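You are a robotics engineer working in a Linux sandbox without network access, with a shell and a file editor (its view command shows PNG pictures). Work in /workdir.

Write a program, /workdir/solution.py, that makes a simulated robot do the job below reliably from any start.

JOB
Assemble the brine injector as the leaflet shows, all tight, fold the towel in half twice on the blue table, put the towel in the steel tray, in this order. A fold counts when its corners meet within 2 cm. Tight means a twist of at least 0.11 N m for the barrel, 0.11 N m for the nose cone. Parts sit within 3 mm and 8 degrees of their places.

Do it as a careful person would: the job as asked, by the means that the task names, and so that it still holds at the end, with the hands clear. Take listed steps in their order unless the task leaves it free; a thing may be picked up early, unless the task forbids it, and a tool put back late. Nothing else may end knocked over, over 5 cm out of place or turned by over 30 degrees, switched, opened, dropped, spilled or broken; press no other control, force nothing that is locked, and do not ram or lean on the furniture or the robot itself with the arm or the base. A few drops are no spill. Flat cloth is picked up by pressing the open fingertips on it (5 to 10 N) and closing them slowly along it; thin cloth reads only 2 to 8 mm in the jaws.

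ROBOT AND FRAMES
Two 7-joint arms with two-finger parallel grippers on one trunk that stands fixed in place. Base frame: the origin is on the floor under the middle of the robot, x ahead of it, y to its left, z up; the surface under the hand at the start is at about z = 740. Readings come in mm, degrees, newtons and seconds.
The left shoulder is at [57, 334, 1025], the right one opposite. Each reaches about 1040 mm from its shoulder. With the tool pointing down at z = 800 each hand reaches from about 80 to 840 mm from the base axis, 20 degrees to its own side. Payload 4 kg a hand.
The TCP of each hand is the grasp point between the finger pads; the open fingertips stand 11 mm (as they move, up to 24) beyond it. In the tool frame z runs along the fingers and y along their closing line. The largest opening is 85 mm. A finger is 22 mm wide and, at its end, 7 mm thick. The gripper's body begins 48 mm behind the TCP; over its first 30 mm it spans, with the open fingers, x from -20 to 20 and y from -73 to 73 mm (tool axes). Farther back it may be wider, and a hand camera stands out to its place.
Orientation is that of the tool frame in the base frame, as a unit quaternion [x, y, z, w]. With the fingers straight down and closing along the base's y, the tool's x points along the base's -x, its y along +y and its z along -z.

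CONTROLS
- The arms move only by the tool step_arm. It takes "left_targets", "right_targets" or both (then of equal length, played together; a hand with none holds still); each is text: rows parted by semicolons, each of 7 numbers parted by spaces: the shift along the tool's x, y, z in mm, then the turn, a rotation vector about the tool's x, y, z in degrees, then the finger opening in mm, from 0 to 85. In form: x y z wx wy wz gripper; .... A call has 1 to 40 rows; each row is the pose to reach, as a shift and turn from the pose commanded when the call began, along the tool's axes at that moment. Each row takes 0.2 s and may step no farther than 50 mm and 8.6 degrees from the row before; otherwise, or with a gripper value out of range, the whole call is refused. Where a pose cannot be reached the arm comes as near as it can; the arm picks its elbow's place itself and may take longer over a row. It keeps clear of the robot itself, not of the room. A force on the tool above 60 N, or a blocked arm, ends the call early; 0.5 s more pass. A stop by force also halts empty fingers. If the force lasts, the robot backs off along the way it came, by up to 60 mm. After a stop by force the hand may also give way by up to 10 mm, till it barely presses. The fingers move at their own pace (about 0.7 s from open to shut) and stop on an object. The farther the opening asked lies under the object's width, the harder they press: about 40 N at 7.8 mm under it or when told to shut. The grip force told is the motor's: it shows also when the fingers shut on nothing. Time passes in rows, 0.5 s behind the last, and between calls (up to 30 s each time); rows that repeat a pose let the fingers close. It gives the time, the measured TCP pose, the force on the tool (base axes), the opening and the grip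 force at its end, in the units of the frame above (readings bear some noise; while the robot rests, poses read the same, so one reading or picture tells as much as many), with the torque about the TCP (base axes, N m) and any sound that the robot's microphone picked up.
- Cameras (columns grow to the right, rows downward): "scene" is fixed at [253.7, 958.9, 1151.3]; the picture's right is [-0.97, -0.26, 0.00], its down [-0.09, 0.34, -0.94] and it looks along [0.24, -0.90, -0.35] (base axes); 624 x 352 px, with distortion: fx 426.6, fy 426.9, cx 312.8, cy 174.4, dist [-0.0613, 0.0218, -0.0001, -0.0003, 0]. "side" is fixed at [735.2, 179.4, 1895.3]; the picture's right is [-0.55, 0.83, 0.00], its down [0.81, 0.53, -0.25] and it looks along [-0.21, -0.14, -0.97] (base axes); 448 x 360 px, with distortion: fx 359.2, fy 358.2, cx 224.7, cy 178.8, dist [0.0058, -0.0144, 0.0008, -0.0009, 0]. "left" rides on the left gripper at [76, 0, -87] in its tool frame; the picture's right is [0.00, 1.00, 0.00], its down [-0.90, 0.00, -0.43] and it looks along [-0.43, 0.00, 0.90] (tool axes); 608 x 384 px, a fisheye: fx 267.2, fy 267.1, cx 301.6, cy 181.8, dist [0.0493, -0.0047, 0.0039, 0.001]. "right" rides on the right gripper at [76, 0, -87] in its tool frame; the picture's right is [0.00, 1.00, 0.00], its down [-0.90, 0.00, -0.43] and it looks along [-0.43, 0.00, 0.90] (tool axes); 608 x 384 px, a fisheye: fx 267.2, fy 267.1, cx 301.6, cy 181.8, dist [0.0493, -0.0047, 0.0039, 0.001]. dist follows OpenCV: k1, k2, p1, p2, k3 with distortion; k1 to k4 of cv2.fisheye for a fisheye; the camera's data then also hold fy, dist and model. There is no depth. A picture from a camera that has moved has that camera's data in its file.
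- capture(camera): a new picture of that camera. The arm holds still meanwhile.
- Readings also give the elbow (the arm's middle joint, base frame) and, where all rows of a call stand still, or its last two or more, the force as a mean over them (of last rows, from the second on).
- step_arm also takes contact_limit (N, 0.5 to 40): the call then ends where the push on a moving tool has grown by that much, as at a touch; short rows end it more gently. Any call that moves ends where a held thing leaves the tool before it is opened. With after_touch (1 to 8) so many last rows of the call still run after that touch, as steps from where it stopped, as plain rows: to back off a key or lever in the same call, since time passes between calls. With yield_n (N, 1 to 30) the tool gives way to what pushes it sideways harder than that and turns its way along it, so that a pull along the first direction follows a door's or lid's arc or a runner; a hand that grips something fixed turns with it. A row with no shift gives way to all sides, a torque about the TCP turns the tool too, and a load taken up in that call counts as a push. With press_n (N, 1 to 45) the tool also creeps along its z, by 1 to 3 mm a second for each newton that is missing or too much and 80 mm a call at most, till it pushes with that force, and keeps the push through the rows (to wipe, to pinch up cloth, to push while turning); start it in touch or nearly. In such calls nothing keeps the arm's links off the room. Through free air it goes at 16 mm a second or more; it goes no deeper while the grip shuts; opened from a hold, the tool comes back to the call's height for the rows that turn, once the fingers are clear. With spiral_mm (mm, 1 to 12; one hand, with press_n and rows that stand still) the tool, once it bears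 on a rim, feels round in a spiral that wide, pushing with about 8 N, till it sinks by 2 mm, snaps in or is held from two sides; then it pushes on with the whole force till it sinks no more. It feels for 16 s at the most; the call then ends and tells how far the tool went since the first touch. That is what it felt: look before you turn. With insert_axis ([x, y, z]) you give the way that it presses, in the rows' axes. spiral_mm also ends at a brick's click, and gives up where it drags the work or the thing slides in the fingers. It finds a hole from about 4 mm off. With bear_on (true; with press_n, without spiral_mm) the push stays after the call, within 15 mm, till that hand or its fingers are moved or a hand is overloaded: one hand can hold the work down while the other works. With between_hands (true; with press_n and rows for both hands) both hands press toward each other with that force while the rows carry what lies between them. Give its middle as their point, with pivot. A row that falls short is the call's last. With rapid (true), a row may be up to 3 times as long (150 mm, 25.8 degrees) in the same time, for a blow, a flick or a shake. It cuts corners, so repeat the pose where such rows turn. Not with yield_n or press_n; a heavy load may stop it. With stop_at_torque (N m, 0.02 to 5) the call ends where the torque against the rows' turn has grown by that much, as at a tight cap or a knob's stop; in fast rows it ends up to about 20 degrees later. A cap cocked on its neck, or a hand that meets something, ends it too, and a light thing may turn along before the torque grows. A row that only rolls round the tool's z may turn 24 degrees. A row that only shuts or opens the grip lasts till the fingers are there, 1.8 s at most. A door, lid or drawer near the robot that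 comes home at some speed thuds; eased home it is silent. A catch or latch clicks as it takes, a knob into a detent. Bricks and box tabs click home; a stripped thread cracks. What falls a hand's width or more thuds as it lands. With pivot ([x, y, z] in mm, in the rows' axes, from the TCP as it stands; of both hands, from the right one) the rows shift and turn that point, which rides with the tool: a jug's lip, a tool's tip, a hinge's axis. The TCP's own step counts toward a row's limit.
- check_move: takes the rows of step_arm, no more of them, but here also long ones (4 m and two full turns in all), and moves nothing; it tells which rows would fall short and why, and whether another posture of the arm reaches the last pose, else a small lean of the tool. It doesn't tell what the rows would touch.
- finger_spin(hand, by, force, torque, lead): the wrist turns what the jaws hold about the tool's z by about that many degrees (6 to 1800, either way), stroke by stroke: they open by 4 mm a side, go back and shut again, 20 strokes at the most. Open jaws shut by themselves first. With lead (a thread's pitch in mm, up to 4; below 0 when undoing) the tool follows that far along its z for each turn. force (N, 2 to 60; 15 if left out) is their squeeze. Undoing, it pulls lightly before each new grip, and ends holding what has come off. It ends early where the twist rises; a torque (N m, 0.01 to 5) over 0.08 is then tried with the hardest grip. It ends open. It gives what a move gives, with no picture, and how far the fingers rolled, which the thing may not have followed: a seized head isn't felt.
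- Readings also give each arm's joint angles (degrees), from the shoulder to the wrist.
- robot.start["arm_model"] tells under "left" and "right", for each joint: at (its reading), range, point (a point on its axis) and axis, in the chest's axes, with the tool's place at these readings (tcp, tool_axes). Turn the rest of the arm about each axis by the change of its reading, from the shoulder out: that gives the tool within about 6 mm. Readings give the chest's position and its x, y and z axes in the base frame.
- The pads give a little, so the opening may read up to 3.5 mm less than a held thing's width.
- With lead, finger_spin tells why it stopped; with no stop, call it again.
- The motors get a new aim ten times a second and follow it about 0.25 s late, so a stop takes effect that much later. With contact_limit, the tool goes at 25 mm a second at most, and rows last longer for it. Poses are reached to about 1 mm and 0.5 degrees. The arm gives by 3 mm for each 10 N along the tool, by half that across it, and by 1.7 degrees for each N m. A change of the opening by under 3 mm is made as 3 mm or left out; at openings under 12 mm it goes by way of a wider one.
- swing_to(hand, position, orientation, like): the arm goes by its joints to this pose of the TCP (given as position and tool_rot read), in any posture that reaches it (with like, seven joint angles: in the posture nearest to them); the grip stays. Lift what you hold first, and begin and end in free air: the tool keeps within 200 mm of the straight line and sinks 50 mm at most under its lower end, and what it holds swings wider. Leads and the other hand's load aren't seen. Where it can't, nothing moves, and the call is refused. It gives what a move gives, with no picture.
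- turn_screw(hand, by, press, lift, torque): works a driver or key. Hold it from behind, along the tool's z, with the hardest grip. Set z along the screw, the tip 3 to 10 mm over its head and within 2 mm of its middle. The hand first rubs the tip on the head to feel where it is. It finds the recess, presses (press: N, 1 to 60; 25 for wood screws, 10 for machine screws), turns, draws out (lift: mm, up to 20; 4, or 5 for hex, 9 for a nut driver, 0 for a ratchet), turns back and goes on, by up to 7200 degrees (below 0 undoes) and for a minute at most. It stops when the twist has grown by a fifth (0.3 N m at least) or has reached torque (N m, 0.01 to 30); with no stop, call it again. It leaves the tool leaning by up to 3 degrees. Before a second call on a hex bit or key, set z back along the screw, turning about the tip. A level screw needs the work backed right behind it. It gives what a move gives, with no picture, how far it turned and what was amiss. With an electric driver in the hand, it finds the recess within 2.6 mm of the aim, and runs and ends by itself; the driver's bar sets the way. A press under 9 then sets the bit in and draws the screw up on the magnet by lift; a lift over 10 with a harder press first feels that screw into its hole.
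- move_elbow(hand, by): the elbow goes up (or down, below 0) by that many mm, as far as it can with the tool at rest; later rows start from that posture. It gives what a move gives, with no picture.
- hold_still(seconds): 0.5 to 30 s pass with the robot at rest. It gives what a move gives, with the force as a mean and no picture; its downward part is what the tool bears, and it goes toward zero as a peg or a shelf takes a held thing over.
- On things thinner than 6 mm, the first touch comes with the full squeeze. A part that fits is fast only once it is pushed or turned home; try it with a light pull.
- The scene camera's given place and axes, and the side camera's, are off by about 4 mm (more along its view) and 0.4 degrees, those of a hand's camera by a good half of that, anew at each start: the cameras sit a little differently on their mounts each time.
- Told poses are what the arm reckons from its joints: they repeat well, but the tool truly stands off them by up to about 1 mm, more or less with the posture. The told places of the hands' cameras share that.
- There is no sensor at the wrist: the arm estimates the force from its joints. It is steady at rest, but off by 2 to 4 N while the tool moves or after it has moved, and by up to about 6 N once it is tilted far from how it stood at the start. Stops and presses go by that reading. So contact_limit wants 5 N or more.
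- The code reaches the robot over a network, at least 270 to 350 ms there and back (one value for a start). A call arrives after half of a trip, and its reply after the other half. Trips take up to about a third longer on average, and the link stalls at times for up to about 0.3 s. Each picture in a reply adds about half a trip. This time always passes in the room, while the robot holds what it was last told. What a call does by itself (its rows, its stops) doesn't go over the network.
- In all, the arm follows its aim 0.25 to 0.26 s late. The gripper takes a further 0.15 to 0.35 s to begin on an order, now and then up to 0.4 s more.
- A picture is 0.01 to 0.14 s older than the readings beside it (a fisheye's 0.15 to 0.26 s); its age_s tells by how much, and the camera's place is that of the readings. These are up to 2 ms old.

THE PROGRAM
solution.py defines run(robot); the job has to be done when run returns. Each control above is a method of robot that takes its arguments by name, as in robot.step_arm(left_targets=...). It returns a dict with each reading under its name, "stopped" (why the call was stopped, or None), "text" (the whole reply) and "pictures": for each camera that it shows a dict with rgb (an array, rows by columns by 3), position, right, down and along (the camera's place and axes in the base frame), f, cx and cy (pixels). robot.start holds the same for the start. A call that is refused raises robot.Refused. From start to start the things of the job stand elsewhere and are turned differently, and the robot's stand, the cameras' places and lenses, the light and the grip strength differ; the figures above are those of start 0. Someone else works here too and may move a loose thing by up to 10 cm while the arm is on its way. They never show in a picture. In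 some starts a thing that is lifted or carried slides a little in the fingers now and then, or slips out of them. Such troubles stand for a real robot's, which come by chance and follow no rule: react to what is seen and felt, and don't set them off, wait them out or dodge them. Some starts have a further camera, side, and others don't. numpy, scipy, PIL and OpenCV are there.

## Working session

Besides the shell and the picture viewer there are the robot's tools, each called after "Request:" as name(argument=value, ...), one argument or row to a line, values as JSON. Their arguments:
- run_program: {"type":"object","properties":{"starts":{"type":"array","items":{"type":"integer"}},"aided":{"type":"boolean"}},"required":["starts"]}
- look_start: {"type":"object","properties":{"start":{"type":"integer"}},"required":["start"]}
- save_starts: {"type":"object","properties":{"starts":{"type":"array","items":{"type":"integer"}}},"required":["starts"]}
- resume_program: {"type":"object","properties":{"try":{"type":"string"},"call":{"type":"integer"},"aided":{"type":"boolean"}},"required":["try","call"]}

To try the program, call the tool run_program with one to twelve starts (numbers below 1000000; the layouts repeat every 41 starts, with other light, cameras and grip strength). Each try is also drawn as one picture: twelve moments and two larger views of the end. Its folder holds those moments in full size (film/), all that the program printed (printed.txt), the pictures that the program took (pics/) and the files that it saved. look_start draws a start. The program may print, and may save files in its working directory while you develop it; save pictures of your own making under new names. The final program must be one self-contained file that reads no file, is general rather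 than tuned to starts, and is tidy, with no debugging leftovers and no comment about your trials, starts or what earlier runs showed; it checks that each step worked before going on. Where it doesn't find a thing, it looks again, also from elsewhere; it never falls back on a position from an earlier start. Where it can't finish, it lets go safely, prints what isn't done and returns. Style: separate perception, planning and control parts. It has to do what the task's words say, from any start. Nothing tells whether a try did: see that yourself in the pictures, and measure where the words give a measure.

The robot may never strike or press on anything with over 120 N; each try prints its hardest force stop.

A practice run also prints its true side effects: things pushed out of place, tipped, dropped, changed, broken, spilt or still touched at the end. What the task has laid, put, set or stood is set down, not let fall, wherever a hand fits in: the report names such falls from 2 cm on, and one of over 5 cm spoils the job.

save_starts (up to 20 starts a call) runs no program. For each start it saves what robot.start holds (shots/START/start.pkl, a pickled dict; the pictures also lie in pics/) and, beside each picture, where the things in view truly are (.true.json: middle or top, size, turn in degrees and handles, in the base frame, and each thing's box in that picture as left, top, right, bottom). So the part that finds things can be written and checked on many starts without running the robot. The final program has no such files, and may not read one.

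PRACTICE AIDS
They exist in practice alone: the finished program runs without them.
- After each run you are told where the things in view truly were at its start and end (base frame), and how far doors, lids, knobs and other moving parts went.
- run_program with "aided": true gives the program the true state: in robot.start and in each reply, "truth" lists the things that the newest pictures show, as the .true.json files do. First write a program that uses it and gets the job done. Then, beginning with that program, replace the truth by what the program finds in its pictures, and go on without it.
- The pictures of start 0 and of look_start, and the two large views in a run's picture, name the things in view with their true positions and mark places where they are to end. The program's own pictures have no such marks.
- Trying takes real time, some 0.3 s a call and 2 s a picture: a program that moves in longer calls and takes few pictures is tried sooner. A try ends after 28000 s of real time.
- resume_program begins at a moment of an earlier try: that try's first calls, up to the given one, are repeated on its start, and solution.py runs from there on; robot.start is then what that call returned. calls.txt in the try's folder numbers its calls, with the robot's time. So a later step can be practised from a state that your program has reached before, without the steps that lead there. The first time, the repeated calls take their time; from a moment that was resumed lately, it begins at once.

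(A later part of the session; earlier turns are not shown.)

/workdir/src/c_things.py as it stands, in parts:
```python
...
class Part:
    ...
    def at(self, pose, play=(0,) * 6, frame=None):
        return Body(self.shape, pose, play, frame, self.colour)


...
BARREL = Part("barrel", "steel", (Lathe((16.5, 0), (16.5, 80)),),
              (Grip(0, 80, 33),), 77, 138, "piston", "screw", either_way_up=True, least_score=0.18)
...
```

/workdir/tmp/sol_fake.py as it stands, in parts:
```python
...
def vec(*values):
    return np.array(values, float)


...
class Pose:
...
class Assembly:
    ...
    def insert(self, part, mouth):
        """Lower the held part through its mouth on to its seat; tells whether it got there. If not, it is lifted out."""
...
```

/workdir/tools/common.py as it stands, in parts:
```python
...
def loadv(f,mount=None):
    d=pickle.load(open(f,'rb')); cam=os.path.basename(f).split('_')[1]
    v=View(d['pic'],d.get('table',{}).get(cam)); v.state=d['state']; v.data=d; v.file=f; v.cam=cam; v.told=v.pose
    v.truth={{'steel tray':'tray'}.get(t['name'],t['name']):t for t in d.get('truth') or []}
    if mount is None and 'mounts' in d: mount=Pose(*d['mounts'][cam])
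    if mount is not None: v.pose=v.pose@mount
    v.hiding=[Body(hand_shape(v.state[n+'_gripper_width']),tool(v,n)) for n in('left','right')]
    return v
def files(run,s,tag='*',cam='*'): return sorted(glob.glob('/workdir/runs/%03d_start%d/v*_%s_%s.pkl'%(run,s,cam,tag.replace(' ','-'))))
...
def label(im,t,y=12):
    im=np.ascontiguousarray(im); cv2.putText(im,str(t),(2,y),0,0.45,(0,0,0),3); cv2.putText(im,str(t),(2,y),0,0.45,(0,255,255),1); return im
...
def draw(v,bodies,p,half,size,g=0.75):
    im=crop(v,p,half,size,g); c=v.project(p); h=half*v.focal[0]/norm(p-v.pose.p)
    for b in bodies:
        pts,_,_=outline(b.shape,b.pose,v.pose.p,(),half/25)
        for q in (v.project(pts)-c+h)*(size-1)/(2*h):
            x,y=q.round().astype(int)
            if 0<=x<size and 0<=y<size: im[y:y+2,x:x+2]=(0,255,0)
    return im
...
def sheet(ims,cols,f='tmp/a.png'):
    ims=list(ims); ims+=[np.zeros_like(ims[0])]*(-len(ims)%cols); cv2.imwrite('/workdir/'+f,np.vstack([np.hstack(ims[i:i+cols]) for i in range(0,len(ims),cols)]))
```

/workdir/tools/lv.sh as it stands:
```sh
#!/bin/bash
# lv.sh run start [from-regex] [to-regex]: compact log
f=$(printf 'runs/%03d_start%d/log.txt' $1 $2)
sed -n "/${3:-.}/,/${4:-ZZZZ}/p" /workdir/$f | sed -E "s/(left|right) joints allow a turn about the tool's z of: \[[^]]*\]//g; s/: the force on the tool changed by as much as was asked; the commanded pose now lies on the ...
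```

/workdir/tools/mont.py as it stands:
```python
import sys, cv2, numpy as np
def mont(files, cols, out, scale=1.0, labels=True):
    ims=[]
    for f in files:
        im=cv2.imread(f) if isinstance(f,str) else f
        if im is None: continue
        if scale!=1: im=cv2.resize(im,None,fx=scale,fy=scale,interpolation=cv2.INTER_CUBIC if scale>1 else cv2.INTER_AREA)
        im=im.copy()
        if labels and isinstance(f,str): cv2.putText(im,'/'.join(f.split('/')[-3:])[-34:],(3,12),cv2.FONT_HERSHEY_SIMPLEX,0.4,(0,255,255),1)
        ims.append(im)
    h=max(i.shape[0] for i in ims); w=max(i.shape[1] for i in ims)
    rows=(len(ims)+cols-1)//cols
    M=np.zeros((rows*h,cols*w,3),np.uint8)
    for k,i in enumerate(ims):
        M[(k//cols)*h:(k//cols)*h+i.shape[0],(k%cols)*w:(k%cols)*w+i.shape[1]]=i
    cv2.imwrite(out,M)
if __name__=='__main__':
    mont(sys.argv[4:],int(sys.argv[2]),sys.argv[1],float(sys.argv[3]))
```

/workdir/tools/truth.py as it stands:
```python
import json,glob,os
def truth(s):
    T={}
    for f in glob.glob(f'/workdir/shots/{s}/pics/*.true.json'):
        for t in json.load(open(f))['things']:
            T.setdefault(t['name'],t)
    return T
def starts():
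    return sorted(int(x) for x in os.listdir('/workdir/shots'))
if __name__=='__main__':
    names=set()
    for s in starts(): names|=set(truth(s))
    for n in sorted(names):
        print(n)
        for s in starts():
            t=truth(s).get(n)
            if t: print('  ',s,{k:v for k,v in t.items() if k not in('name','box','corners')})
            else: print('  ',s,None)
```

View /workdir/tmp/a.png

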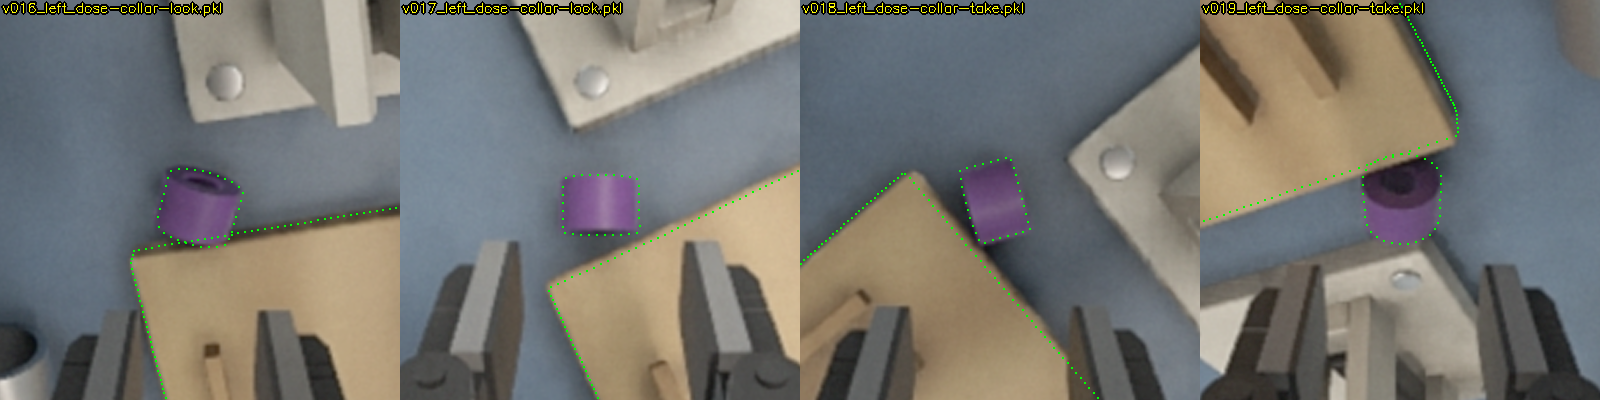

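```bash
cd /workdir && tools/lv.sh 13 28 "===== return spring" | grep -v "^ #[0-9]* v[0-9]" | grep -E "^(=====|STEP|PRINT|SEEN|TAKEN|HUNT|SEARCH|SEATED|INSERT|SPIN|CAUGHT|FELT|PRESSED|TIMEUP)|left the tool" | cut -c1-210
```

```text
===== return spring seat t=225
STEP cpu 3.1 left return spring aside (0, 45) hold [-21. 0. 32.1] costs [3.9 1.7 4.3] open 26.5 26.5 pick z [-0.3 -0.6 -0.7] place z [ 0. 0.7 -0.7]
HUNT return spring [430. 332.5 746.3] truth [622.0, 348.0, 766.0] t0 y128 z[752.0, 780.0]
SEARCH return spring [423.3 352.7 754. ] 0.48 cpu 1.6 truth [622.0, 348.0, 766.0] t0 y128 z[752.0, 780.0]
STEP cpu 0.7 left return spring seat (0, 12) hold [-4.1 0. 40.2] costs [0.6 0. 3.2] open 26.5 26.5 pick z [-0.2 0.2 -1. ] place z [ 0. 0.2 -1. ]
HUNT return spring [423.3 352.7 754. ] truth [622.0, 348.0, 766.0] t0 y128 z[752.0, 780.0]
SEARCH return spring [404.9 287.9 755.4] 0.44 cpu 1.6 truth [622.0, 348.0, 766.0] t0 y128 z[752.0, 780.0]
STEP cpu 0.6 left return spring seat (0, 12) hold [-4.1 0. 40.2] costs [0.6 0. 3.2] open 26.5 26.5 pick z [-0.3 0.5 -0.8] place z [ 0. 0.2 -1. ]
HUNT return spring [404.9 287.9 755.4] truth [622.0, 348.0, 766.0] t0 y128 z[752.0, 780.0]
SEARCH return spring [407.3 307. 746.2] 0.47 cpu 1.6 truth [622.0, 348.0, 766.0] t0 y128 z[752.0, 780.0]
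STEP cpu 2.9 left return spring aside (0, 35) hold [-18.7 0. 35.5] costs [3.1 1.8 4.3] open 26.5 26.5 pick z [-0.2 -0.8 -0.6] place z [ 0. 0.6 -0.8]
HUNT return spring [407.3 307. 746.2] truth [622.0, 348.0, 766.0] t0 y128 z[752.0, 780.0]
SEARCH return spring [405.4 318.4 746.3] 0.35 cpu 1.8 truth [622.0, 348.0, 766.0] t0 y128 z[752.0, 780.0]
STEP cpu 3.2 left return spring aside (0, 35) hold [-18.7 0. 35.5] costs [3.1 1.8 4.3] open 26.5 26.5 pick z [-0.2 -0.8 -0.6] place z [ 0. 0.6 -0.8]
STEP cpu 0.7 left return spring seat (0, 12) hold [-4.1 0. 40.2] costs [0.6 0. 3.2] open 26.5 26.5 pick z [-0.2 0.1 -1. ] place z [ 0. 0.2 -1. ]
PRINT At the return spring: the return spring does not stay in its place
STEP cpu 2.8 left return spring aside (0, 35) hold [-18.7 0. 35.5] costs [3.1 1.8 4.3] open 26.5 26.5 pick z [-0.2 -0.8 -0.6] place z [ 0. 0.6 -0.8]
STEP cpu 3.0 left return spring aside (0, 24) hold [-15.6 0. 38.8] costs [2.4 2.9 4.3] open 26.5 26.5 pick z [ 0.2 0.9 -0.4] place z [ 0. 0.4 -0.9]
 #156 t=364.0 l [405.1 240.5 793.3] F[ 2.4 -0.8 0.4] w34.6 rows 6 q4 stopped in row 4 (left hand): the held thing left the tool; the commanded pose is now the measured one 
PRINT At the return spring: the hand got no hold of the return spring
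STEP cpu 3.0 left return spring aside (0, 24) hold [-15.6 0. 38.8] costs [2.4 2.9 4.3] open 26.5 26.5 pick z [ 0.2 0.9 -0.4] place z [ 0. 0.4 -0.9]
STEP cpu 3.1 left return spring aside (0, 35) hold [-18.7 0. 35.5] costs [3.1 2.1 4.3] open 26.5 26.5 pick z [-0.2 -0.8 -0.6] place z [ 0. 0.6 -0.8]
 #164 swing_to t=381.7 l [405.8 258.5 791.3] F[ 0.8 -0.5 2.6] w34.6 q1 stopped (left hand): the held thing left the tool; the commanded pose is now the measured one dq 20
PRINT At the return spring: the left arm was stopped on its way: stopped (left hand): the held thing left the tool; the commanded pose is now the measured one
STEP cpu 3.0 left return spring aside (0, 35) hold [-18.7 0. 35.5] costs [3.1 2.1 4.3] open 26.5 26.5 pick z [-0.2 -0.8 -0.6] place z [ 0. 0.6 -0.8]
HUNT return spring [417.1 333. 746.3] truth [622.0, 348.0, 766.0] t0 y128 z[752.0, 780.0]
SEARCH return spring [397.1 276.7 746.3] 0.39 cpu 1.6 truth [622.0, 348.0, 766.0] t0 y128 z[752.0, 780.0]
STEP cpu 2.9 left return spring aside (0, 35) hold [-18.7 0. 35.5] costs [3.1 1.8 4.3] open 26.5 26.5 pick z [-0.2 -0.8 -0.6] place z [ 0. 0.6 -0.8]
HUNT return spring [397.1 276.7 746.3] truth [622.0, 348.0, 766.0] t0 y128 z[752.0, 780.0]
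SEARCH return spring [415.9 268.7 753.8] 0.47 cpu 1.7 truth [622.0, 348.0, 766.0] t0 y128 z[752.0, 780.0]
STEP cpu 0.7 left return spring seat (0, 12) hold [-4.1 0. 40.2] costs [0.6 0. 3.2] open 26.5 26.5 pick z [-0.1 0.1 -1. ] place z [ 0. 0.2 -1. ]
HUNT return spring [415.9 268.7 753.8] truth [622.0, 348.0, 766.0] t0 y128 z[752.0, 780.0]
SEARCH return spring [431.9 332.4 746.3] 0.24 cpu 1.8 truth [622.0, 348.0, 766.0] t0 y128 z[752.0, 780.0]
SEARCH return spring [416.3 270.6 754. ] 0.19 cpu 2.8 truth [622.0, 348.0, 766.0] t0 y128 z[752.0, 780.0]
SEARCH return spring [621.4 347.9 764.7] 0.36 cpu 2.8 truth [622.0, 348.0, 766.0] t0 y128 z[752.0, 780.0]
STEP cpu 0.7 left return spring seat (0, 12) hold [-4.1 0. 40.2] costs [0.6 0. 3.2] open 26.5 26.5 pick z [ 0.2 -0.3 -1. ] place z [ 0. 0.2 -1. ]
TAKEN width 14.1
INSERT True [678.9 320.2 48.4]
SEATED return spring [678.5 319.7 43.7] rise 0.6 sup 0.66 truth [680.0, 320.0, 796.0] t0 y-101 z[782.0, 810.0]
===== winged cap seat t=553
STEP cpu 16.9 left winged cap seat (0, -35) hold [ 0.6 0. 24.3] costs [15.3 0.1 3.5] open 85.0 85.0 pick z [ 0.6 -0.1 -0.8] place z [ 0.6 -0. -0.8]
SEEN winged cap [889. 378.2 747.4] [ 0. -0. 1.] scores 0.82 0.88 truth [890.0, 378.0, 747.0] t0 y-100 z[740.0, 755.0]
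TAKEN width 80.2
INSERT True [679.5 319.6 69.4]
SEATED winged cap [679.5 319.6 68.4] rise -1.6 sup 0.77 truth [680.0, 319.0, 817.0] t0 y-90 z[810.0, 825.0]
===== piston seat t=626
STEP cpu 0.2 left piston seat (0, 0) hold [ 0. 0. 28.6] costs [0.4 0.1 0. ] open 39.0 39.0 pick z [ 0. -0. -1.] place z [ 0. 0. -1.]
SEEN piston [649. 216.8 749.5] [-0. 0. 1.] scores 0.95 1.01 truth [649.0, 217.0, 749.0] t0 y123 z[740.0, 759.0]
TAKEN width 25.1
INSERT True [679.7 319.5 120.4]
PRESSED clicks 1 [680.3 319.8 119. ]
SEATED piston [679.1 320. 118.9] rise -1.4 sup 0.98 truth [680.0, 319.0, 868.0] t0 y5 z[859.0, 878.0]
===== barrel seat t=691
STEP cpu 3.9 None
STEP cpu 3.0 None
SEEN barrel [920.3 269.5 756.4] [ 1. 0.1 -0. ] scores 0.39 0.42 truth [420.0, 304.0, 757.0] t90 y162 z[734.0, 779.0]
PRINT At the barrel: no hand can get at the barrel
STEP cpu 3.9 None
STEP cpu 3.0 None
SEEN barrel [912.1 268.6 756.5] [-1. -0.1 -0. ] scores 0.43 0.43 truth [420.0, 304.0, 757.0] t90 y162 z[734.0, 779.0]
PRINT At the barrel: no hand can get at the barrel
STEP cpu 3.8 None
STEP cpu 2.8 None
HUNT barrel [590.3 471.5 745. ] truth [420.0, 304.0, 757.0] t90 y162 z[734.0, 779.0]
SEARCH barrel [650. 288.7 755.7] 0.22 cpu 3.9 truth [420.0, 304.0, 757.0] t90 y162 z[734.0, 779.0]
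SEARCH barrel [418.6 303.8 756.4] 0.58 cpu 5.6 truth [420.0, 304.0, 757.0] t90 y162 z[734.0, 779.0]
PRINT At the barrel: no hand can get at the barrel
STEP cpu 0.4 left barrel seat (0, 24) hold [-8.7 0. 82.2] costs [0.8 1. 1.2] open 46.0 46.0 pick z [ 0.3 0.9 -0.4] place z [ 0.4 0.1 -0.9]
SEEN barrel [419.3 304.6 756.2] [ 0.3 1. -0. ] scores 0.64 0.55 truth [420.0, 304.0, 757.0] t90 y162 z[734.0, 779.0]
TAKEN width 32.3
INSERT True [679.3 319.3 75.9]
SPIN (790.0, False) {'stopped': None, 't': 892.4, 'fingers rolled': 790.0, 'strokes': 5}
SPIN (110.0, False) {'stopped': None, 't': 914.8, 'fingers rolled': 110.0, 'strokes': 2}
PRINT At the barrel: the thread of the barrel does not take
STEP cpu 0.4 left barrel seat (0, -90) hold [11.6 0. 33. ] costs [2.3 1.3 2.4] open 46.0 46.0 pick z [0.6 0.8 0. ] place z [ 0.9 -0.4 -0. ]
TAKEN width 32.3
CAUGHT
FELT [ 1.6 -0. 0. ]
INSERT True [680.4 320. 78.3]
SPIN (711.0, True) {'stopped': 'the twist at the wrist rose to the torque asked for', 't': 1090.2, 'fingers rolled': 711.0, 'strokes': 6}
SPIN (3.0, True) {'stopped': 'the twist at the wrist rose to the torque asked for', 't': 1102.9, 'fingers rolled': 3.0, 'strokes': 2}
SEATED barrel [679.5 319.8 77.2] rise 0.4 sup 0.61 truth [680.0, 319.0, 856.0] t0 y-8 z[816.0, 896.0]
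===== nose cone seat t=1105
STEP cpu 0.6 left nose cone seat (0, -24) hold [ 7.2 0. 23.8] costs [0.9 0. 1.3] open 54.0 54.0 pick z [-0.1 -0.1 -1. ] place z [ 0.4 0.1 -0.9]
SEEN nose cone [434. 405.6 761.3] [-0.2 -0.2 1. ] scores 0.81 0.92 truth [434.0, 405.0, 761.0] t17 y-84 z[737.0, 785.0]
TAKEN width 40.7
TIMEUP
PRINT time up
```

```bash
cd /workdir && tools/lv.sh 13 17 "===== needle guard" | grep -v "^ #[0-9]* v[0-9]" | cut -c1-230 | head -90; grep "=====" runs/013_start17/log.txt runs/013_start20/log.txt
```

```text
===== needle guard seat t=740
STEP cpu 0.4 left needle guard seat (0, 90) hold [-19.6 0. 32.8] costs [2.5 1.6 1. ] open 27.0 27.0 pick z [ 0. -0. -1.] place z [ 0.7 -0.7 0. ]
 #269 check right hand would fall short: row 25, 26 (row 25: joint 4 at its end (1 is at the shoulder); short by 20.0 mm and 176.0 degrees; another posture of the arm reaches the last pose)
 #270 check right hand would fall short: row 25, 26 (row 25: joint 4 at its end (1 is at the shoulder); short by 20.0 mm and 176.0 degrees; another posture of the arm reaches the last pose)
 #271 swing_to t=747.3 r [ 398.6 168.6 1049.8] F[ 1.2 -0.5 0.3] w85.2 q73 dq 0
 #272 swing_to t=750.1 r [ 382.8 52. 1006.6] F[ 0.3 -0.2 0.9] w85.2 q36 dq 2
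 #273 swing_to t=752.9 r [ 470.1 -126.8 1060.7] F[ 0.6 -0.5 -0.3] w85.2 q36 dq 3
 #275 t=757.2 l [589.4 223.3 817.3] F[-2.7 0.2 2.7] w26.8 rows 15 q39 
 #278 t=760.5 l [583.4 240.1 811.4] F[-3.7 0.4 0.4] w26.8 rows 8 q18 
SEEN needle guard [586.3 234.9 747. ] [-0.6 0.8 -0. ] scores 0.91 0.94 truth [586.0, 235.0, 747.0] t89 y-143 z[737.0, 756.0]
 #280 t=763.9 l [582.9 240.4 774.3] F[-2.2 -0.9 2. ] w26.8 cl8 rows 8 q5 
 #281 t=765.9 l [582.3 240.3 766.7] F[-2.9 -1.6 2.6] w26.8 cl6.0 rows 6 q0 
 #282 t=767.3 l [582.3 240.2 766.7] F[-2.8 -1.6 2.6] w12.8 rows 1 q0 
 #283 t=769.3 l [582.5 239.8 807.1] F[-2.2 -0.9 -0.9] w12.8 rows 6 q5 
TAKEN width 12.8
 #284 check left hand would fall short: row 24 (row 24: joint 6 at its end (1 is at the shoulder); short by 21.0 mm and 230.0 degrees; another posture of the arm reaches the last pose)
 #285 check left hand would fall short: row 24 (row 24: joint 6 at its end (1 is at the shoulder); short by 21.0 mm and 230.0 degrees; another posture of the arm reaches the last pose)
 #286 swing_to t=774.1 l [506.7 141.2 883.3] F[-2.4 -0.4 1.1] w12.8 q59 dq 0
 #287 swing_to t=778.2 l [ 666. 282.9 1038.9] F[-2.9 -1.5 0.8] w12.8 q60 dq 2
 #289 t=783.9 r [553.4 196.2 992.3] F[0.6 0.5 1. ] w85.2 rows 22 q136 
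 #290 t=785.9 l [ 665.9 282.4 1012.4] F[-2.5 -0.3 3.1] w12.8 cl8 rows 6 q3 
 bottom [680.6 269.3 239.7] 
HELD needle guard [ 680.7 269.5 1007.6] [ 0. -0. 1.] change [-1.4 0.2 0. ] [-0. 0.6 0.1] off [ -0.5 0.9 -12.4] known [0.8, 0.79, 0.49, 0.0] cpu 0.2 truth [680.0, 270.0, 1005.0] t180 y117 z[979.0, 1032.0]
MOUTH [680.1 270.5 968.8]
 #293 t=788.8 l [ 664.7 283.4 1004.9] F[-1.9 0. 2.9] w12.8 cl6.25 rows 5 q1 
 bottom [679.4 270.6 233.6] 
 #294 t=790.0 l [ 665.2 283.3 1003.2] F[-1.6 0.2 2.8] w12.8 cl6.25 rows 2 q0 
 bottom [680.1 270.3 232.1] 
 #295 t=792.5 l [ 665.3 283.1 1002.5] F[-1.9 -1.7 2.4] w12.8 cl6.0 rows 8 q0 stopped in row 8 (left hand) TOUCH 
 bottom [680.4 270.2 231.4] TOUCH
CAUGHT
 #296 t=809.9 l [ 663.9 282.6 1002. ] F[-3.9 -1.6 9.1] w12.8 {'press_n': 8, 'spiral_mm': 3.5, 'insert_axis': [0.9998990400810877, -0.006349479256735013, -0.01271195335451819]} rows 2 q0 the left tool went since the first touch: [-
FELT None
 #297 t=811.2 l [ 662.8 282.6 1004.1] F[-3.9 -0.1 0.1] w12.8 rows 3 q0 
INSERT False [677.8 269.7 233. ]
 #299 t=812.8 l [ 666.1 282.8 1039. ] F[-3.7 -0.3 0.5] w12.8 r [553.5 195.7 993.9] F[0.5 0. 1.3] w85.2 rows 2 q5 
 #300 t=814.8 l [ 665.9 282.7 1010.8] F[-2.8 -0.1 2.9] w12.8 cl8 rows 6 q4 
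 bottom [680.8 269.6 239.7] 
HELD needle guard [ 680.8 269.9 1006.1] [-0. 0. 1.] change [ 0.1 0.2 -0.1] [0. 0. 0.1] off [ -0.7 0.4 -10.7] known [0.75, 0.77, 0.42, 0.0] cpu 0.2 truth [680.0, 270.0, 1004.0] t180 y117 z[977.0, 1031.0]
MOUTH [680.1 270.3 968.9]
 #303 t=817.6 l [ 665.2 283.5 1005.1] F[-2.5 -1.1 2.2] w12.8 cl6.25 rows 4 q0 
 bottom [680.1 270.7 233.9] 
 #304 t=818.8 l [ 665.1 283.1 1003.2] F[-2.9 -0.9 2.8] w12.8 cl6.25 rows 2 q0 
 bottom [680. 270.4 232. ] 
 #305 t=820.7 l [ 665.3 282.9 1002.2] F[-3.1 -0.7 4. ] w12.8 cl6.0 rows 8 q0 stopped in row 6 (left hand) TOUCH 
 bottom [680.4 270.2 231.1] TOUCH
CAUGHT
 #306 t=838.0 l [ 666.6 280.4 1001.8] F[-4.5 0.7 8.1] w12.8 {'press_n': 8, 'spiral_mm': 3.5, 'insert_axis': [0.9998839482409156, 0.00033614992286562506, -0.015230792933648485]} rows 2 q0 the left tool went since the first touch: [
FELT None
 #307 t=839.4 l [ 666.2 281.5 1003.5] F[-3.1 -0.5 -1.2] w12.8 rows 3 q0 
INSERT False [681.2 269. 232.2]
 #309 t=841.0 l [ 666.1 283.3 1039.2] F[-2.7 -0.9 0.7] w12.8 r [553.5 195.7 993.8] F[ 0.6 -0.1 1.1] w85.2 rows 2 q5 
 #310 t=843.0 l [ 665.2 282.4 1011. ] F[-3.3 2. 2. ] w12.8 cl8 rows 6 q4 
 bottom [680. 269.6 239.8] 
HELD needle guard [ 680.2 269.6 1006.5] [0. 0. 1.] change [-0.2 0.1 0.1] [0. 0.1 0. ] off [ -0.1 0.7 -11.3] known [0.8, 0.78, 0.45, 0.0] cpu 0.2 truth [680.0, 270.0, 1004.0] t180 y117 z[978.0, 1031.0]
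MOUTH [680. 270.3 968.7]
 #313 t=846.0 l [ 665.2 282.5 1005.5] F[-3.1 0.7 1.6] w12.8 cl6.25 rows 5 q0 
 bottom [680.2 269.8 234.5] 
 #314 t=847.4 l [ 665.4 283.3 1002.3] F[-2.1 -0.6 2.8] w12.8 cl6.25 rows 3 q0 
 bottom [680.3 270.5 231.2] 
 #315 t=849.6 l [ 664.5 282.9 1002.1] F[-1.8 -0.7 3.6] w12.8 cl6.0 rows 8 q1 stopped in row 7 (left hand) TOUCH 
 bottom [679.8 270.3 231.2] TOUCH
CAUGHT
 #316 t=867.0 l [ 663.9 281.6 1001.9] F[-1.1 0.1 10.6] w12.8 {'press_n': 8, 'spiral_mm': 3.5, 'insert_axis': [0.9998701794120528, -0.0014899409016738696, -0.016043827430491042]} rows 2 q0 the left tool went since the first touch: 
FELT None
 #317 t=868.4 l [ 663.1 280.9 1002.8] F[-0.5 1.3 1.7] w12.8 rows 3 q0 
INSERT False [678.3 268. 231.9]
 #319 t=870.0 l [ 666.6 282.7 1039.5] F[-3.4 0.2 0.8] w12.8 r [553.5 195.7 993.8] F[0.4 0.1 1. ] w85.2 rows 2 q6 
 #320 t=872.0 l [ 666.1 282.4 1011.2] F[-2. -0.9 1.5] w12.8 cl8 rows 6 q5 
 bottom [681.2 269.7 240.2] 
HELD needle guard [ 681.1 270. 1006.7] [-0. 0. 1.] change [-0. 0.1 -0.3] [ 0. -0.3 -0.2] off [ -1.1 0.2 -11.4] known [0.84, 0.77, 0.44, 0.0] cpu 0.2 truth [680.0, 270.0, 1005.0] t180 y117 z[978.0, 1031.0]
MOUTH [680. 270.1 968.8]
 #323 t=874.8 l [ 665.3 282.9 1005.5] F[-2.2 -2.8 1.7] w12.8 cl6.25 rows 4 q0 
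 bottom [680.1 270.5 234.3] 
 #324 t=876.2 l [ 664.9 282.7 1002.6] F[-1.8 -0.6 2. ] w12.8 cl6.25 rows 3 q0 
 bottom [679.8 270.4 231.5] 
 #325 t=878.4 l [ 664.4 282.5 1002.3] F[-3.6 -0.8 3. ] w12.8 cl6.0 rows 8 q0 stopped in row 7 (left hand) TOUCH 
 bottom [679.6 270.2 231.3] TOUCH
CAUGHT
 #326 t=895.8 l [ 663.7 281.3 1002. ] F[-4.6 1.4 7.5] w12.8 {'press_n': 8, 'spiral_mm': 3.5, 'insert_axis': [0.999935969777735, -0.003969873780424293, -0.010597001784842408]} rows 2 q0 the left tool went since the first touch: [-1
FELT None
 #327 t=897.1 l [ 662.2 280.8 1002.7] F[-3.4 -0.2 0.3] w12.8 rows 3 q0 
INSERT False [677.1 268.3 231.7]
 #328 check left hand would fall short: row 29, 30, 31, 32, 33, 34 (row 29: joint 4 at its end (1 is at the shoulder); short by 7.0 mm and 162.0 degrees; no clear posture reaches the last pose from here; it does with the tool turn
 #330 t=906.8 r [620.8 -30.2 950.2] F[-0.2 -0.1 0.1] w85.2 rows 31 q227 
 #331 check left hand would fall short: row 23, 24, 25, 26, 27, 28 (row 23: joint 4 at its end (1 is at the shoulder); short by 7.0 mm and 162.0 degrees; another posture of the arm reaches the last pose)
 #332 swing_to t=911.6 l [417.3 145.9 870. ] F[-3.6 -1.2 1.4] w12.8 q67 dq 0
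 #333 swing_to t=916.2 l [496. 268.9 806. ] F[-2.1 -0.7 -0.8] w12.8 q66 dq 1
 #334 t=918.5 l [496.4 268.4 773.8] F[-2. -1.4 4.4] w12.8 cl8 rows 7 q4 
 #335 t=921.2 l [496.3 268.9 766. ] F[-2.7 -2. 3.7] w12.8 cl6.0 rows 9 q1 stopped in row 9 (left hand) TOUCH 
runs/013_start17/log.txt:===== plunger seat t=42
runs/013_start17/log.txt:===== dose collar seat t=124
runs/013_start17/log.txt:===== return spring seat t=195
runs/013_start17/log.txt:===== winged cap seat t=272
runs/013_start17/log.txt:===== piston seat t=333
runs/013_start17/log.txt:===== barrel seat t=378
runs/013_start17/log.txt:===== nose cone seat t=537
runs/013_start17/log.txt:===== needle seat t=696
runs/013_start17/log.txt:===== needle guard seat t=740
runs/013_start20/log.txt:===== needle guard aside t=37
runs/013_start20/log.txt:===== plunger seat t=274
runs/013_start20/log.txt:===== dose collar seat t=324
runs/013_start20/log.txt:===== return spring seat t=377
runs/013_start20/log.txt:===== winged cap seat t=434
runs/013_start20/log.txt:===== piston seat t=483
runs/013_start20/log.txt:===== barrel seat t=538
runs/013_start20/log.txt:===== nose cone seat t=682
runs/013_start20/log.txt:===== needle seat t=817
runs/013_start20/log.txt:===== needle guard seat t=863
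runs/013_start20/log.txt:===== wide nozzle seat t=924
```

```bash
cd /workdir && cat src/g_parts.py
```

```text
# ---------------------------------------------------------------------------
# Perception: the parts
# ---------------------------------------------------------------------------

def known_edges(view, bodies):
    """How far the edges of these bodies' boxes account for each of the view's edges."""
    drawn = np.zeros(view.edges.shape, np.uint8)
    for body, piece in ((body, piece) for body in bodies for piece in body.shape.pieces if isinstance(piece, Box)):
        for i, j in ((i, i | bit) for i in range(8) for bit in (1, 2, 4) if not i & bit):
            points = body.pose @ np.linspace(piece.vertices[i], piece.vertices[j], 2 + int(body.shape.extent / 30))
            for a, b in itertools.pairwise(view.project(points)):
                if norm(b - a) < 200:
                    cv2.line(drawn[(round(bearing(b - a) / 30) + 3) % 6], np.int32(a + 0.5), np.int32(b + 0.5), 1, 5)
    return (drawn | np.roll(drawn, 1, 0) | np.roll(drawn, -1, 0)) * np.float32(0.85)


class Evidence:
    """What one view says for and against a part at each pixel, given the other things that are known."""

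    def __init__(self, view, part, things):
        self.view, self.part = view, part
        others = {name: body for name, body in things.items() if name not in ("table", "table top", "board", part.name)}
        self.hiding = [*view.hiding, *(body for name, body in others.items() if name != "towel")]
        taken = view.silhouette([body for name, body in others.items() if name in PART_NAMED], 1) | ~view.open_to_view
        stand = view.silhouette([things["stand"]], 1)
        cluttered = view.silhouette([others[name] for name in ("towel", "leaflet", "tray") if name in others], 2)
        self.edges = view.edges * np.float32(view.open_to_view)
        if part.colour in GREYS:
            cluttered |= ~view.silhouette([things["table top"]])
            self.edges = self.edges * (1 - known_edges(view, [things[name] for name in ("stand", "board", "table top")]))
            self.edges *= np.where(taken | cluttered, np.float32(0.25), np.float32(1))
        self.regions = {}
        for colour in {piece.colour or part.colour for piece in part.pieces}:
            region = 2 * (self.shine(stand) if colour == "steel" else view.likeness(colour)) - 1
            doubtful = cluttered if colour in GREYS else (cluttered | stand) & (region < 0)
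            self.regions[colour] = np.where(taken | doubtful, np.float32(-0.1), region)

    def shine(self, stand):
        """Steel is grey or full of glints; against the stand it is the cooler of the two."""
        warmth = self.view.tint[..., 0] - self.view.tint[..., 1]
        cooler = under(warmth, np.median(warmth[stand]) - 0.045, 0.03) if stand.any() else 0
        grey = self.view.likeness("steel") * np.where(stand, np.maximum(cooler, 0.4), 1)
        return np.float32(np.maximum(grey, over(cv2.GaussianBlur(self.edges.max(0), (0, 0), 2.5), 0.65, 0.12)))

    def scores(self, R, middles):
        """How well the part, turned as R, fits with its middle at each of these nearby points."""
        shape, view, centre = self.part.shape, self.view, middles.mean(0)
        pose = Pose(centre - R @ shape.middle, R)
        points, outwards, owners = outline(shape, pose, view.pose.p, spacing=shape.extent / 8)
        rim = view.project(points)
        normals = units(view.project(points + outwards) - rim)
        shifts = (view.project(middles) - view.project(centre))[:, None]
        height, width = view.light.shape

        def cells(pixels):
            moved = np.rint(pixels + shifts).astype(int)
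            return np.clip(moved[..., 1], 0, height - 1), np.clip(moved[..., 0], 0, width - 1)

        directions = np.rint(np.degrees(np.arctan2(normals[:, 1], normals[:, 0])) / 30).astype(int) % 6
        total = self.edges[(directions, *cells(rim))].sum(1)
        for i, piece in enumerate(shape.pieces):
            region, own = self.regions[piece.colour or self.part.colour], owners == i
            core = (rim[own] + view.project(pose @ piece.vertices.mean(0))) / 2
            total += (region[cells(rim[own] - 1.6 * normals[own])] + region[cells(core)]).sum(1) / 2
            total -= np.maximum(region[cells(rim[own] + 2.2 * normals[own])], 0).sum(1)
        return total / (2 * max(len(rim), 1))


def ends_agree(part, body, view, hiding):
    """Above zero where a part with a blind hole shows a dark end and a full end where it should."""
    agreement = 0.0
    for end, side in ((0, -1), (body.shape.height, 1)):
        spots = body.pose @ (end * Z + 0.45 * part.bore * Lathe.CIRCLE[::6])
        facing = side * body.axis @ unit(view.pose.p - spots[0])
        if part.bore and facing > 0.2 and not hidden(spots, view.pose.p, hiding).any():
            own = view.light[view.silhouette([body])]
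            brightness = sample(view.light, view.project(spots[None])).mean() / np.percentile(own, 60) if len(own) else 0.7
            agreement += side * np.clip((brightness - 0.68) / 0.2, -1, 1) * min(facing / 0.6, 1) ** 2
    return agreement


def upended(part, pose):
    return pose @ Pose(part.shape.height * Z, turn(Y, 180))


def match(evidence, body, reaches):
    """Fit a part's body to the views within its play; returns how well they then bear it out."""
    support = fit([Sighting(e.view, body, hiding=e.hiding, spacing=max(1.0, body.shape.extent / 22)) for e in evidence], reaches)
    return 0.4 * support + np.mean([0.6 * e.scores(body.pose.R, body.middle[None])[0]
                                    + 0.12 * ends_agree(e.part, body, e.view, e.hiding) for e in evidence])


def lies_of(part):
    """The ways in which a part may be turned where it rests, each with how unusual that is."""
    length = part.shape.extent
    lies = []
    for tilt in (0, 25, 50, 75, 90, 105, 130, 155, 180)[:5 if part.either_way_up else 9]:
        if (part.wings and tilt not in (0, 90, 180)) or (length > 20 and part is not CONE and tilt in (25, 50, 130, 155)):
            continue
        step = 360 if tilt in (0, 180) and not part.wings else 12 if length > 20 and tilt in (0, 75, 90, 105, 180) else 30
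        span = 180 if (part.wings and tilt != 90) or (part.either_way_up and tilt == 90) else 360
        lies += [(turn(Z, yaw) @ turn(Y, tilt), 0.03 * (tilt % 90 > 0) + 0.02 * (tilt > 110)) for yaw in range(0, span, step)]
    return lies


def level_under(point, things):
    """The height of what a thing at this point rests on."""
    tops = [things[name].pose.p[2] + things[name].shape.pieces[0].high[2] for name in ("board", "stand", "tray") if name in things
            and things[name].shape.pieces[0].distance(things[name].pose.inverse() @ vec(*point[:2], TABLE_Z + 2)) < 0]
    return max(tops, default=TABLE_Z)


def resting(part, middle, R, level):
    """The pose of a part turned as R, its middle over a point, its lowest point on a level."""
    lowest = ((part.shape.vertices - part.shape.middle) @ R[2]).min()
    return Pose(vec(*middle[:2], level - lowest) - R @ part.shape.middle, R)


def recognise(part, views, spot, things, reach):
    """The part as it best fits the pictures within reach of a spot, and its score."""
    views = [view for view in views if sample(np.float32(view.open_to_view), view.project(spot[None, None]))[0, 0] > 0.5]
    views = sorted(views, key=lambda view: norm(view.pose.p - spot))[:3]
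    if not views:
        return None, 0.0
    evidence = [Evidence(view, part, things) for view in views]
    props = [body for name, body in things.items() if name not in ("table top", "towel", "pegs", part.name)]
    offsets = lattice(*[spaced(-reach, reach, max(2, reach / 11))] * 2, (0, 11))
    guesses = []
    for R, oddness in lies_of(part):
        middles = resting(part, spot, R, TABLE_Z) @ part.shape.middle + offsets
        scores = np.mean([e.scores(R, middles) for e in evidence], axis=0) - oddness
        guesses.append((scores.max(), Pose(middles[scores.argmax()] - R @ part.shape.middle, R)))
    guesses.sort(key=lambda guess: -guess[0])

    def footing(body):
        """How far a body is from what bears it, and whether it leans with nothing under its upper half."""
        points = body.pose @ part.shape.samples(6)
        heights = np.min([thing.distance(points) for thing in props], axis=0)
        feet = (points[heights < max(heights.min(), 0) + 3] - body.middle) @ unit(body.axis * [1, 1, 0])
        return heights.min(), abs(wrap(angle_between(body.axis, Z), 90)) > 14 and not feet.min() - 1 < 0 < feet.max() + 1

    def judged(pose, play):
        body = part.at(pose, play)
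        score = match(evidence, body, (5, 3, 2, 1.5))
        gap, falling = footing(body)
        toppled = part.shape.height < 35 and not part.either_way_up and body.axis[2] < 0.5
        return score - 0.03 * max(abs(gap) - 2, 0) - 0.04 * toppled - 0.15 * falling, body

    starts, results = [], []
    for rough, pose in guesses:
        if len(starts) < 4 and rough > guesses[0][0] - 0.15 and all(angle_between(pose.R[:, 2], s.R[:, 2]) > 40 for s in starts):
            starts.append(pose)
    if part.name in things and norm((things[part.name].middle - spot)[:2]) < reach:
        starts.append(things[part.name].pose)
    for pose in starts:
        score, body = judged(pose, (5, 5, 4, 12, 12, 12))
        results.append((score - 0.025, body))
        tilt = angle_between(body.axis, Z)
        if abs(wrap(tilt, 90)) < 15:
            upright = round(tilt / 90) != 1
            R = align(body.axis, Z * np.sign(body.axis[2]) if upright else body.axis * [1, 1, 0]) @ body.pose.R
            results.append(judged(resting(part, body.middle, R, level_under(body.middle, things)), (5, 5, 0.3, 0, 0, 12)))
    score, body = max(results, key=lambda result: result[0])
    sight, gap = unit(unit(body.middle - views[0].pose.p) - Z), footing(body)[0]
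    return part.at(body.pose.shifted(sight * gap * (0 < gap < 5))), score


def likely_spots(part, views, things, count=6):
    """Places on the table where the pictures show a patch of the part's colour."""
    def shown(view):
        return np.maximum(Evidence(view, part, things).regions[part.colour], 0) * ~view.silhouette([things["leaflet"]], 12)

    top = TopView(views, shown, TABLE_Z + 14, step=3.0)
    inside = np.abs(things["table top"].pose.inverse() @ top.points) < TABLE_TOP.vertices.max(0) + (-9, -9, 99)
    patches, girth = np.nan_to_num(top.values) * inside.all(-1), np.ptp(part.pieces[0].vertices, axis=0).min()
    strength = ndimage.gaussian_filter(patches, girth / 8) - 0.8 * ndimage.gaussian_filter(patches, part.shape.extent / 2)
    spots = []
    while len(spots) < count and strength.max() > 0.07:
        peak = top.points[np.unravel_index(strength.argmax(), strength.shape)]
        near = np.linalg.norm(top.points - peak, axis=-1) < 1.4 * part.shape.extent + 8
        spots.append(np.average(top.points[near], axis=0, weights=np.maximum(strength[near], 1e-4) ** 2))
        strength[near] = 0
    return spots


def search(part, views, things, doubt):
    """The best match for the part anywhere on the table, and its score less the doubt of its place."""
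    spots = [things["board"].pose @ vec(*side * vec(*part.holder), 20) for side in (1, -1) if part.holder]
    spots += likely_spots(part, views, things)
    if part.colour == "steel":
        spots += [things["stand"].pose @ vec(x, y, 20) for x in (-45, 5) for y in (-30, 30)]
    best = None, 0.0
    for spot in spots:
        body, score = recognise(part, views, spot, things, 14 + 0.4 * part.shape.extent)
        remoteness = max(min(norm(view.pose.p - spot) for view in views) - 380, 0) / 800
        if body:
            best = max(best, (body, score - remoteness - doubt(body)), key=lambda found: found[1])
        if best[1] > 0.62:
            break
    return best


class StandViews:
    """Pictures of the stand from the working hand and the helping hand, their cameras set right by what is known there."""

    def __init__(self, views, things, part, pose):
        self.part, stand, bearer = part, things["stand"], things[part.bearer]
        self.target = stand if bearer is stand else bearer.at(bearer.pose, (0.6, 0.6, 0.8, 0.15, 0.15, 0))
        cover = Body(Shape(*(Box(piece.vertices.min(0) - 1.5, piece.vertices.max(0) + 1.5) for piece in part.pieces)), pose)
        self.cameras = list(zip(views[::-1], (loose_mount(1.5, 0.2), loose_mount(0.7, 0.1))))
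        self.others = [body for name, body in things.items() if name not in ("table", "table top", "board", part.name)]
        self.known = [Sighting(view, body, mount, [*view.hiding, cover, *(b for b in self.others if b is not own)], spacing, weight)
                      for view, mount in self.cameras
                      for body, own, spacing, weight in ((self.target, bearer, 1.0, 1.0), (stand, stand, 3.0, 0.15))]
        fit(self.known, (7, 5, 3, 2))

    def mouth(self):
        """Where the part's lower end first meets what takes it."""
        part = self.part
        return self.target.pose @ (vec(part.place, 0, part.entry) if part.bearer == "stand" else self.target.shape.height * Z)

    def sightings(self, body, steady=False):
        return [Sighting(view, body, Body(None, mount.pose, frame=mount.frame) if steady else mount, [*view.hiding, *self.others], 0.8)
                for view, mount in self.cameras]

    def best_fit(self, guesses, reaches):
        """Of these (body, doubt) the one that fits best, moved on to its outline, and its support less its doubt."""
        return max(((body, fit(self.sightings(body, True), reaches) - doubt) for body, doubt in guesses), key=lambda found: found[1])

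    def held(self, pose, tool):
        """The held part near the pose that it should have. It may have slid or swung between the pads."""
        part, pads = self.part, tool @ Pose(12 * Z)
        if part.sheer:
            return part.at(pose)
        body, support = self.best_fit([(part.at(pose, (2, 0.5, 2, 0.3, 0.45, 0.45), pads), 0)], (3.5, 2.5, 2, 1.5))
        if support < 0.62:
            slides = [pads @ Pose(vec(x, 0, z), turn(Y, swing)) @ pads.inverse() for x, z, swing in itertools.chain(
                lattice((-5, 0, 5), (-5, 0, 5, 10), [0]), lattice([0], (0, 6), (-30, -20, -10, 10, 20, 30)))]
            slid = self.best_fit([(part.at(slide @ pose, (3, 0.5, 3, 0.3, 2, 0.6), pads), 0.1) for slide in slides], (6, 4, 2.5, 1.5))
            body, support = max((body, support), slid, key=lambda found: found[1])
        if support < 0.27:
            return part.at(pose)
        fit(self.known + self.sightings(body), (2, 1.5))
        wrong_way = sum(ends_agree(part, body, view, view.hiding) for view, _ in self.cameras) < -0.6
        return part.at(upended(part, body.pose)) if wrong_way else body

    def seated(self, pose):
        """The part on the stand at or above this pose, and its support."""
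        guesses = [(self.part.at(pose.shifted(rise * Z), (0.7, 0.7, 3, 0.2, 0.2, 1)), rise / 150) for rise in (0, 5, 10)]
        return self.best_fit(guesses, (4, 2.5, 2, 1.5))
```

```bash
cd /workdir && grep -n "SEARCH\|SURVEY" runs/013_start28/log.txt | head -24 | cut -c1-170; grep -n "SEEN barrel" -B3 runs/013_start28/log.txt | grep pkl | head; grep -n "SEEN needle guard" -B3 runs/013_start17/log.txt | cut -c1-200| grep -E "pkl|SEEN"; python - <<'E'
import sys; sys.path.insert(0,'tools')
from truth import truth
T=truth(28)
for k,v in T.items(): print(k, v.get('centre') or v.get('top'), v.get('size'))
E
```

```text
22:SEARCH winged cap [890.9 378.5 747.5] 0.72 cpu 1.3 truth [890.0, 378.0, 747.0] t0 y-100 z[740.0, 755.0]
23:SEARCH nose cone [433.1 405.4 760.8] 0.86 cpu 1.3 truth [434.0, 405.0, 761.0] t17 y-84 z[737.0, 785.0]
24:SEARCH piston [648.9 217.1 749.5] 0.95 cpu 1.6 truth [649.0, 217.0, 749.0] t0 y123 z[740.0, 759.0]
25:SEARCH dose collar [565.8 417.4 757.1] 0.87 cpu 0.9 truth [566.0, 417.0, 757.0] t0 y-59 z[750.0, 764.0]
26:SEARCH needle guard [542.  264.4 747. ] 0.79 cpu 1.3 truth [543.0, 264.0, 747.0] t90 y-100 z[740.0, 754.0]
27:SEARCH needle [649.6 437.6 781. ] 0.38 cpu 3.5 truth [650.0, 437.0, 781.0] t0 y-90 z[750.0, 812.0]
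28:SEARCH plunger [714.4 470.9 809.5] 0.41 cpu 6.1 truth [715.0, 470.0, 809.0] t0 y-90 z[750.0, 869.0]
29:SEARCH wide nozzle [697.5 558.5 747.5] 0.70 cpu 2.4 truth [697.0, 557.0, 747.0] t90 y-88 z[740.0, 755.0]
30:SEARCH barrel [922.1 267.7 756.5] 0.48 cpu 8.4 truth [435.0, 313.0, 756.0] t90 y75 z[740.0, 773.0]
31:SEARCH return spring [430.  332.5 746.3] 0.44 cpu 7.1 truth [622.0, 348.0, 766.0] t0 y128 z[752.0, 780.0]
32:SURVEY t=46 stand [664.6 320.5 781.2] [-0. -0.  1.] -
33:SURVEY t=46 winged cap [890.9 378.5 747.5] [-0.  0.  1.] truth [890.0, 378.0, 747.0] t0 y-100 z[740.0, 755.0]
34:SURVEY t=46 nose cone [433.1 405.4 760.8] [-0.2 -0.3  0.9] truth [434.0, 405.0, 761.0] t17 y-84 z[737.0, 785.0]
35:SURVEY t=46 piston [648.9 217.1 749.5] [-0.  0.  1.] truth [649.0, 217.0, 749.0] t0 y123 z[740.0, 759.0]
36:SURVEY t=46 dose collar [565.8 417.4 757.1] [ 0. -0.  1.] truth [566.0, 417.0, 757.0] t0 y-59 z[750.0, 764.0]
37:SURVEY t=46 needle guard [542.  264.4 747. ] [-0.2 -1.  -0. ] truth [543.0, 264.0, 747.0] t90 y-100 z[740.0, 754.0]
38:SURVEY t=46 needle [649.6 437.6 781. ] [ 0. -0.  1.] truth [650.0, 437.0, 781.0] t0 y-90 z[750.0, 812.0]
39:SURVEY t=46 plunger [714.4 470.9 809.5] [0. 0. 1.] truth [715.0, 470.0, 809.0] t0 y-90 z[750.0, 869.0]
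40:SURVEY t=46 wide nozzle [697.5 558.5 747.5] [ 0. -1.  0.] truth [697.0, 557.0, 747.0] t90 y-88 z[740.0, 755.0]
41:SURVEY t=46 barrel [922.1 267.7 756.5] [-1.  -0.1 -0. ] truth [435.0, 313.0, 756.0] t90 y75 z[740.0, 773.0]
42:SURVEY t=46 return spring [430.  332.5 746.3] [ 0.4  0.9 -0. ] truth [622.0, 348.0, 766.0] t0 y128 z[752.0, 780.0]
158:SEARCH return spring [423.3 352.7 754. ] 0.48 cpu 1.6 truth [622.0, 348.0, 766.0] t0 y128 z[752.0, 780.0]
167:SEARCH return spring [404.9 287.9 755.4] 0.44 cpu 1.6 truth [622.0, 348.0, 766.0] t0 y128 z[752.0, 780.0]
176:SEARCH return spring [407.3 307.  746.2] 0.47 cpu 1.6 truth [622.0, 348.0, 766.0] t0 y128 z[752.0, 780.0]
381-  #289 v071_left_barrel-look.pkl
383-  #292 v072_left_barrel-look.pkl
391-  #296 v073_left_barrel-look.pkl
393-  #299 v074_left_barrel-look.pkl
411-  #313 v078_left_barrel-hunt.pkl
391-  #276 v059_left_needle-guard-look.pkl
393-  #279 v060_left_needle-guard-look.pkl
394:SEEN needle guard [586.3 234.9 747. ] [-0.6  0.8 -0. ] scores 0.91 0.94 truth [586.0, 235.0, 747.0] t89 y-143 z[737.0, 756.0]
488-  #340 v069_left_needle-guard-insert.pkl
490-  #343 v070_left_needle-guard-insert.pkl
491:SEEN needle guard [496.8 261.8 746.8] [ 0. -1. -0.] scores 0.87 0.90 truth [496.0, 262.0, 747.0] t89 y178 z[737.0, 756.0]
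499-  #351 v071_left_needle-guard-insert.pkl
500:SEEN needle guard [496.9 261.7 747. ] [ 0.  1. -0.] scores 0.90 0.95 truth [496.0, 262.0, 747.0] t89 y178 z[737.0, 756.0]
507-  #357 v072_left_needle-guard-insert.pkl
508:SEEN needle guard [496.8 261.9 746.9] [ 0. -1. -0.] scores 0.87 0.91 truth [496.0, 262.0, 747.0] t89 y178 z[737.0, 756.0]
515-  #363 v073_left_needle-guard-insert.pkl
516:SEEN needle guard [496.9 261.6 746.9] [ 0.  1. -0.] scores 0.88 0.90 truth [496.0, 262.0, 747.0] t89 y178 z[737.0, 756.0]
523-  #369 v074_left_needle-guard-insert.pkl
524:SEEN needle guard [496.9 261.9 746.9] [ 0. -1. -0.] scores 0.87 0.91 truth [496.0, 262.0, 747.0] t89 y178 z[737.0, 756.0]
531-  #375 v075_left_needle-guard-insert.pkl
532:SEEN needle guard [496.9 261.7 746.9] [ 0.  1. -0.] scores 0.90 0.95 truth [496.0, 262.0, 747.0] t89 y178 z[737.0, 756.0]
536-  #378 v076_left_needle-guard-insert.pkl
538-  #381 v077_left_needle-guard-insert.pkl
539:SEEN needle guard [496.8 261.8 746.8] [-0. -1.  0.] scores 0.91 0.94 truth [496.0, 262.0, 747.0] t89 y178 z[737.0, 756.0]
545-  #386 v078_left_needle-guard-insert.pkl
546:SEEN needle guard [496.7 262.7 746.2] [ 0.  1. -0.] scores 0.92 0.94 truth [496.0, 262.0, 747.0] t89 y178 z[737.0, 756.0]
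553-  #392 v079_left_needle-guard-insert.pkl
554:SEEN needle guard [496.7 261.9 746.7] [-0. -1.  0.] scores 0.90 0.92 truth [496.0, 262.0, 747.0] t89 y178 z[737.0, 756.0]
plunger [715.0, 470.0, 809.0] [56.0, 16.0, 119.0]
dose collar [566.0, 417.0, 757.0] [21.0, 21.0, 14.0]
return spring [622.0, 348.0, 766.0] [14.0, 14.0, 28.0]
winged cap [890.0, 378.0, 747.0] [80.0, 36.0, 15.0]
piston [649.0, 217.0, 749.0] [26.0, 26.0, 19.0]
barrel [435.0, 313.0, 756.0] [33.0, 33.0, 80.0]
nose cone [434.0, 405.0, 761.0] [41.0, 41.0, 32.0]
needle [650.0, 437.0, 781.0] [14.0, 14.0, 62.0]
needle guard [543.0, 264.0, 747.0] [14.0, 14.0, 53.0]
wide nozzle [697.0, 557.0, 747.0] [15.0, 15.0, 40.0]
towel [601.0, -41.0, 760.0] None
blue table [730.0, 75.0, 740.0] [1230.0, 680.0]
tray [582.0, -321.0, 744.0] [209.0, 249.0]
drying board [590.0, 470.0, 755.0] [120.0, 310.0, 30.0]
```

```bash
cd /workdir && rm -f tmp/a.png && python - <<'E'
import sys; sys.path.insert(0,'tools')
from common import *
ims=[]
for n in (71,72,73,74):
    f=[x for x in files(13,28) if '/v%03d_'%n in x][0]
    v=loadv(f); th=v.data['things']
    ims.append(label(draw(v,[BARREL.at(Pose(*th['barrel']))],vec(920,269,756),90,300),os.path.basename(f)))
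for n in (5,6):
    f=[x for x in files(13,28) if '/v%03d_'%n in x][0]
    v=loadv(f)
    ims.append(label(draw(v,[],vec(435,313,756),90,300),os.path.basename(f)))
for n in (59,60,69,70,71,72):
    f=[x for x in files(13,17) if '/v%03d_'%n in x][0]
    v=loadv(f); t=v.truth['needle guard']
    ims.append(label(draw(v,[],vec(*t['centre']),40,300),os.path.basename(f)))
sheet(ims,6)
E
```

```text
(no output)
```

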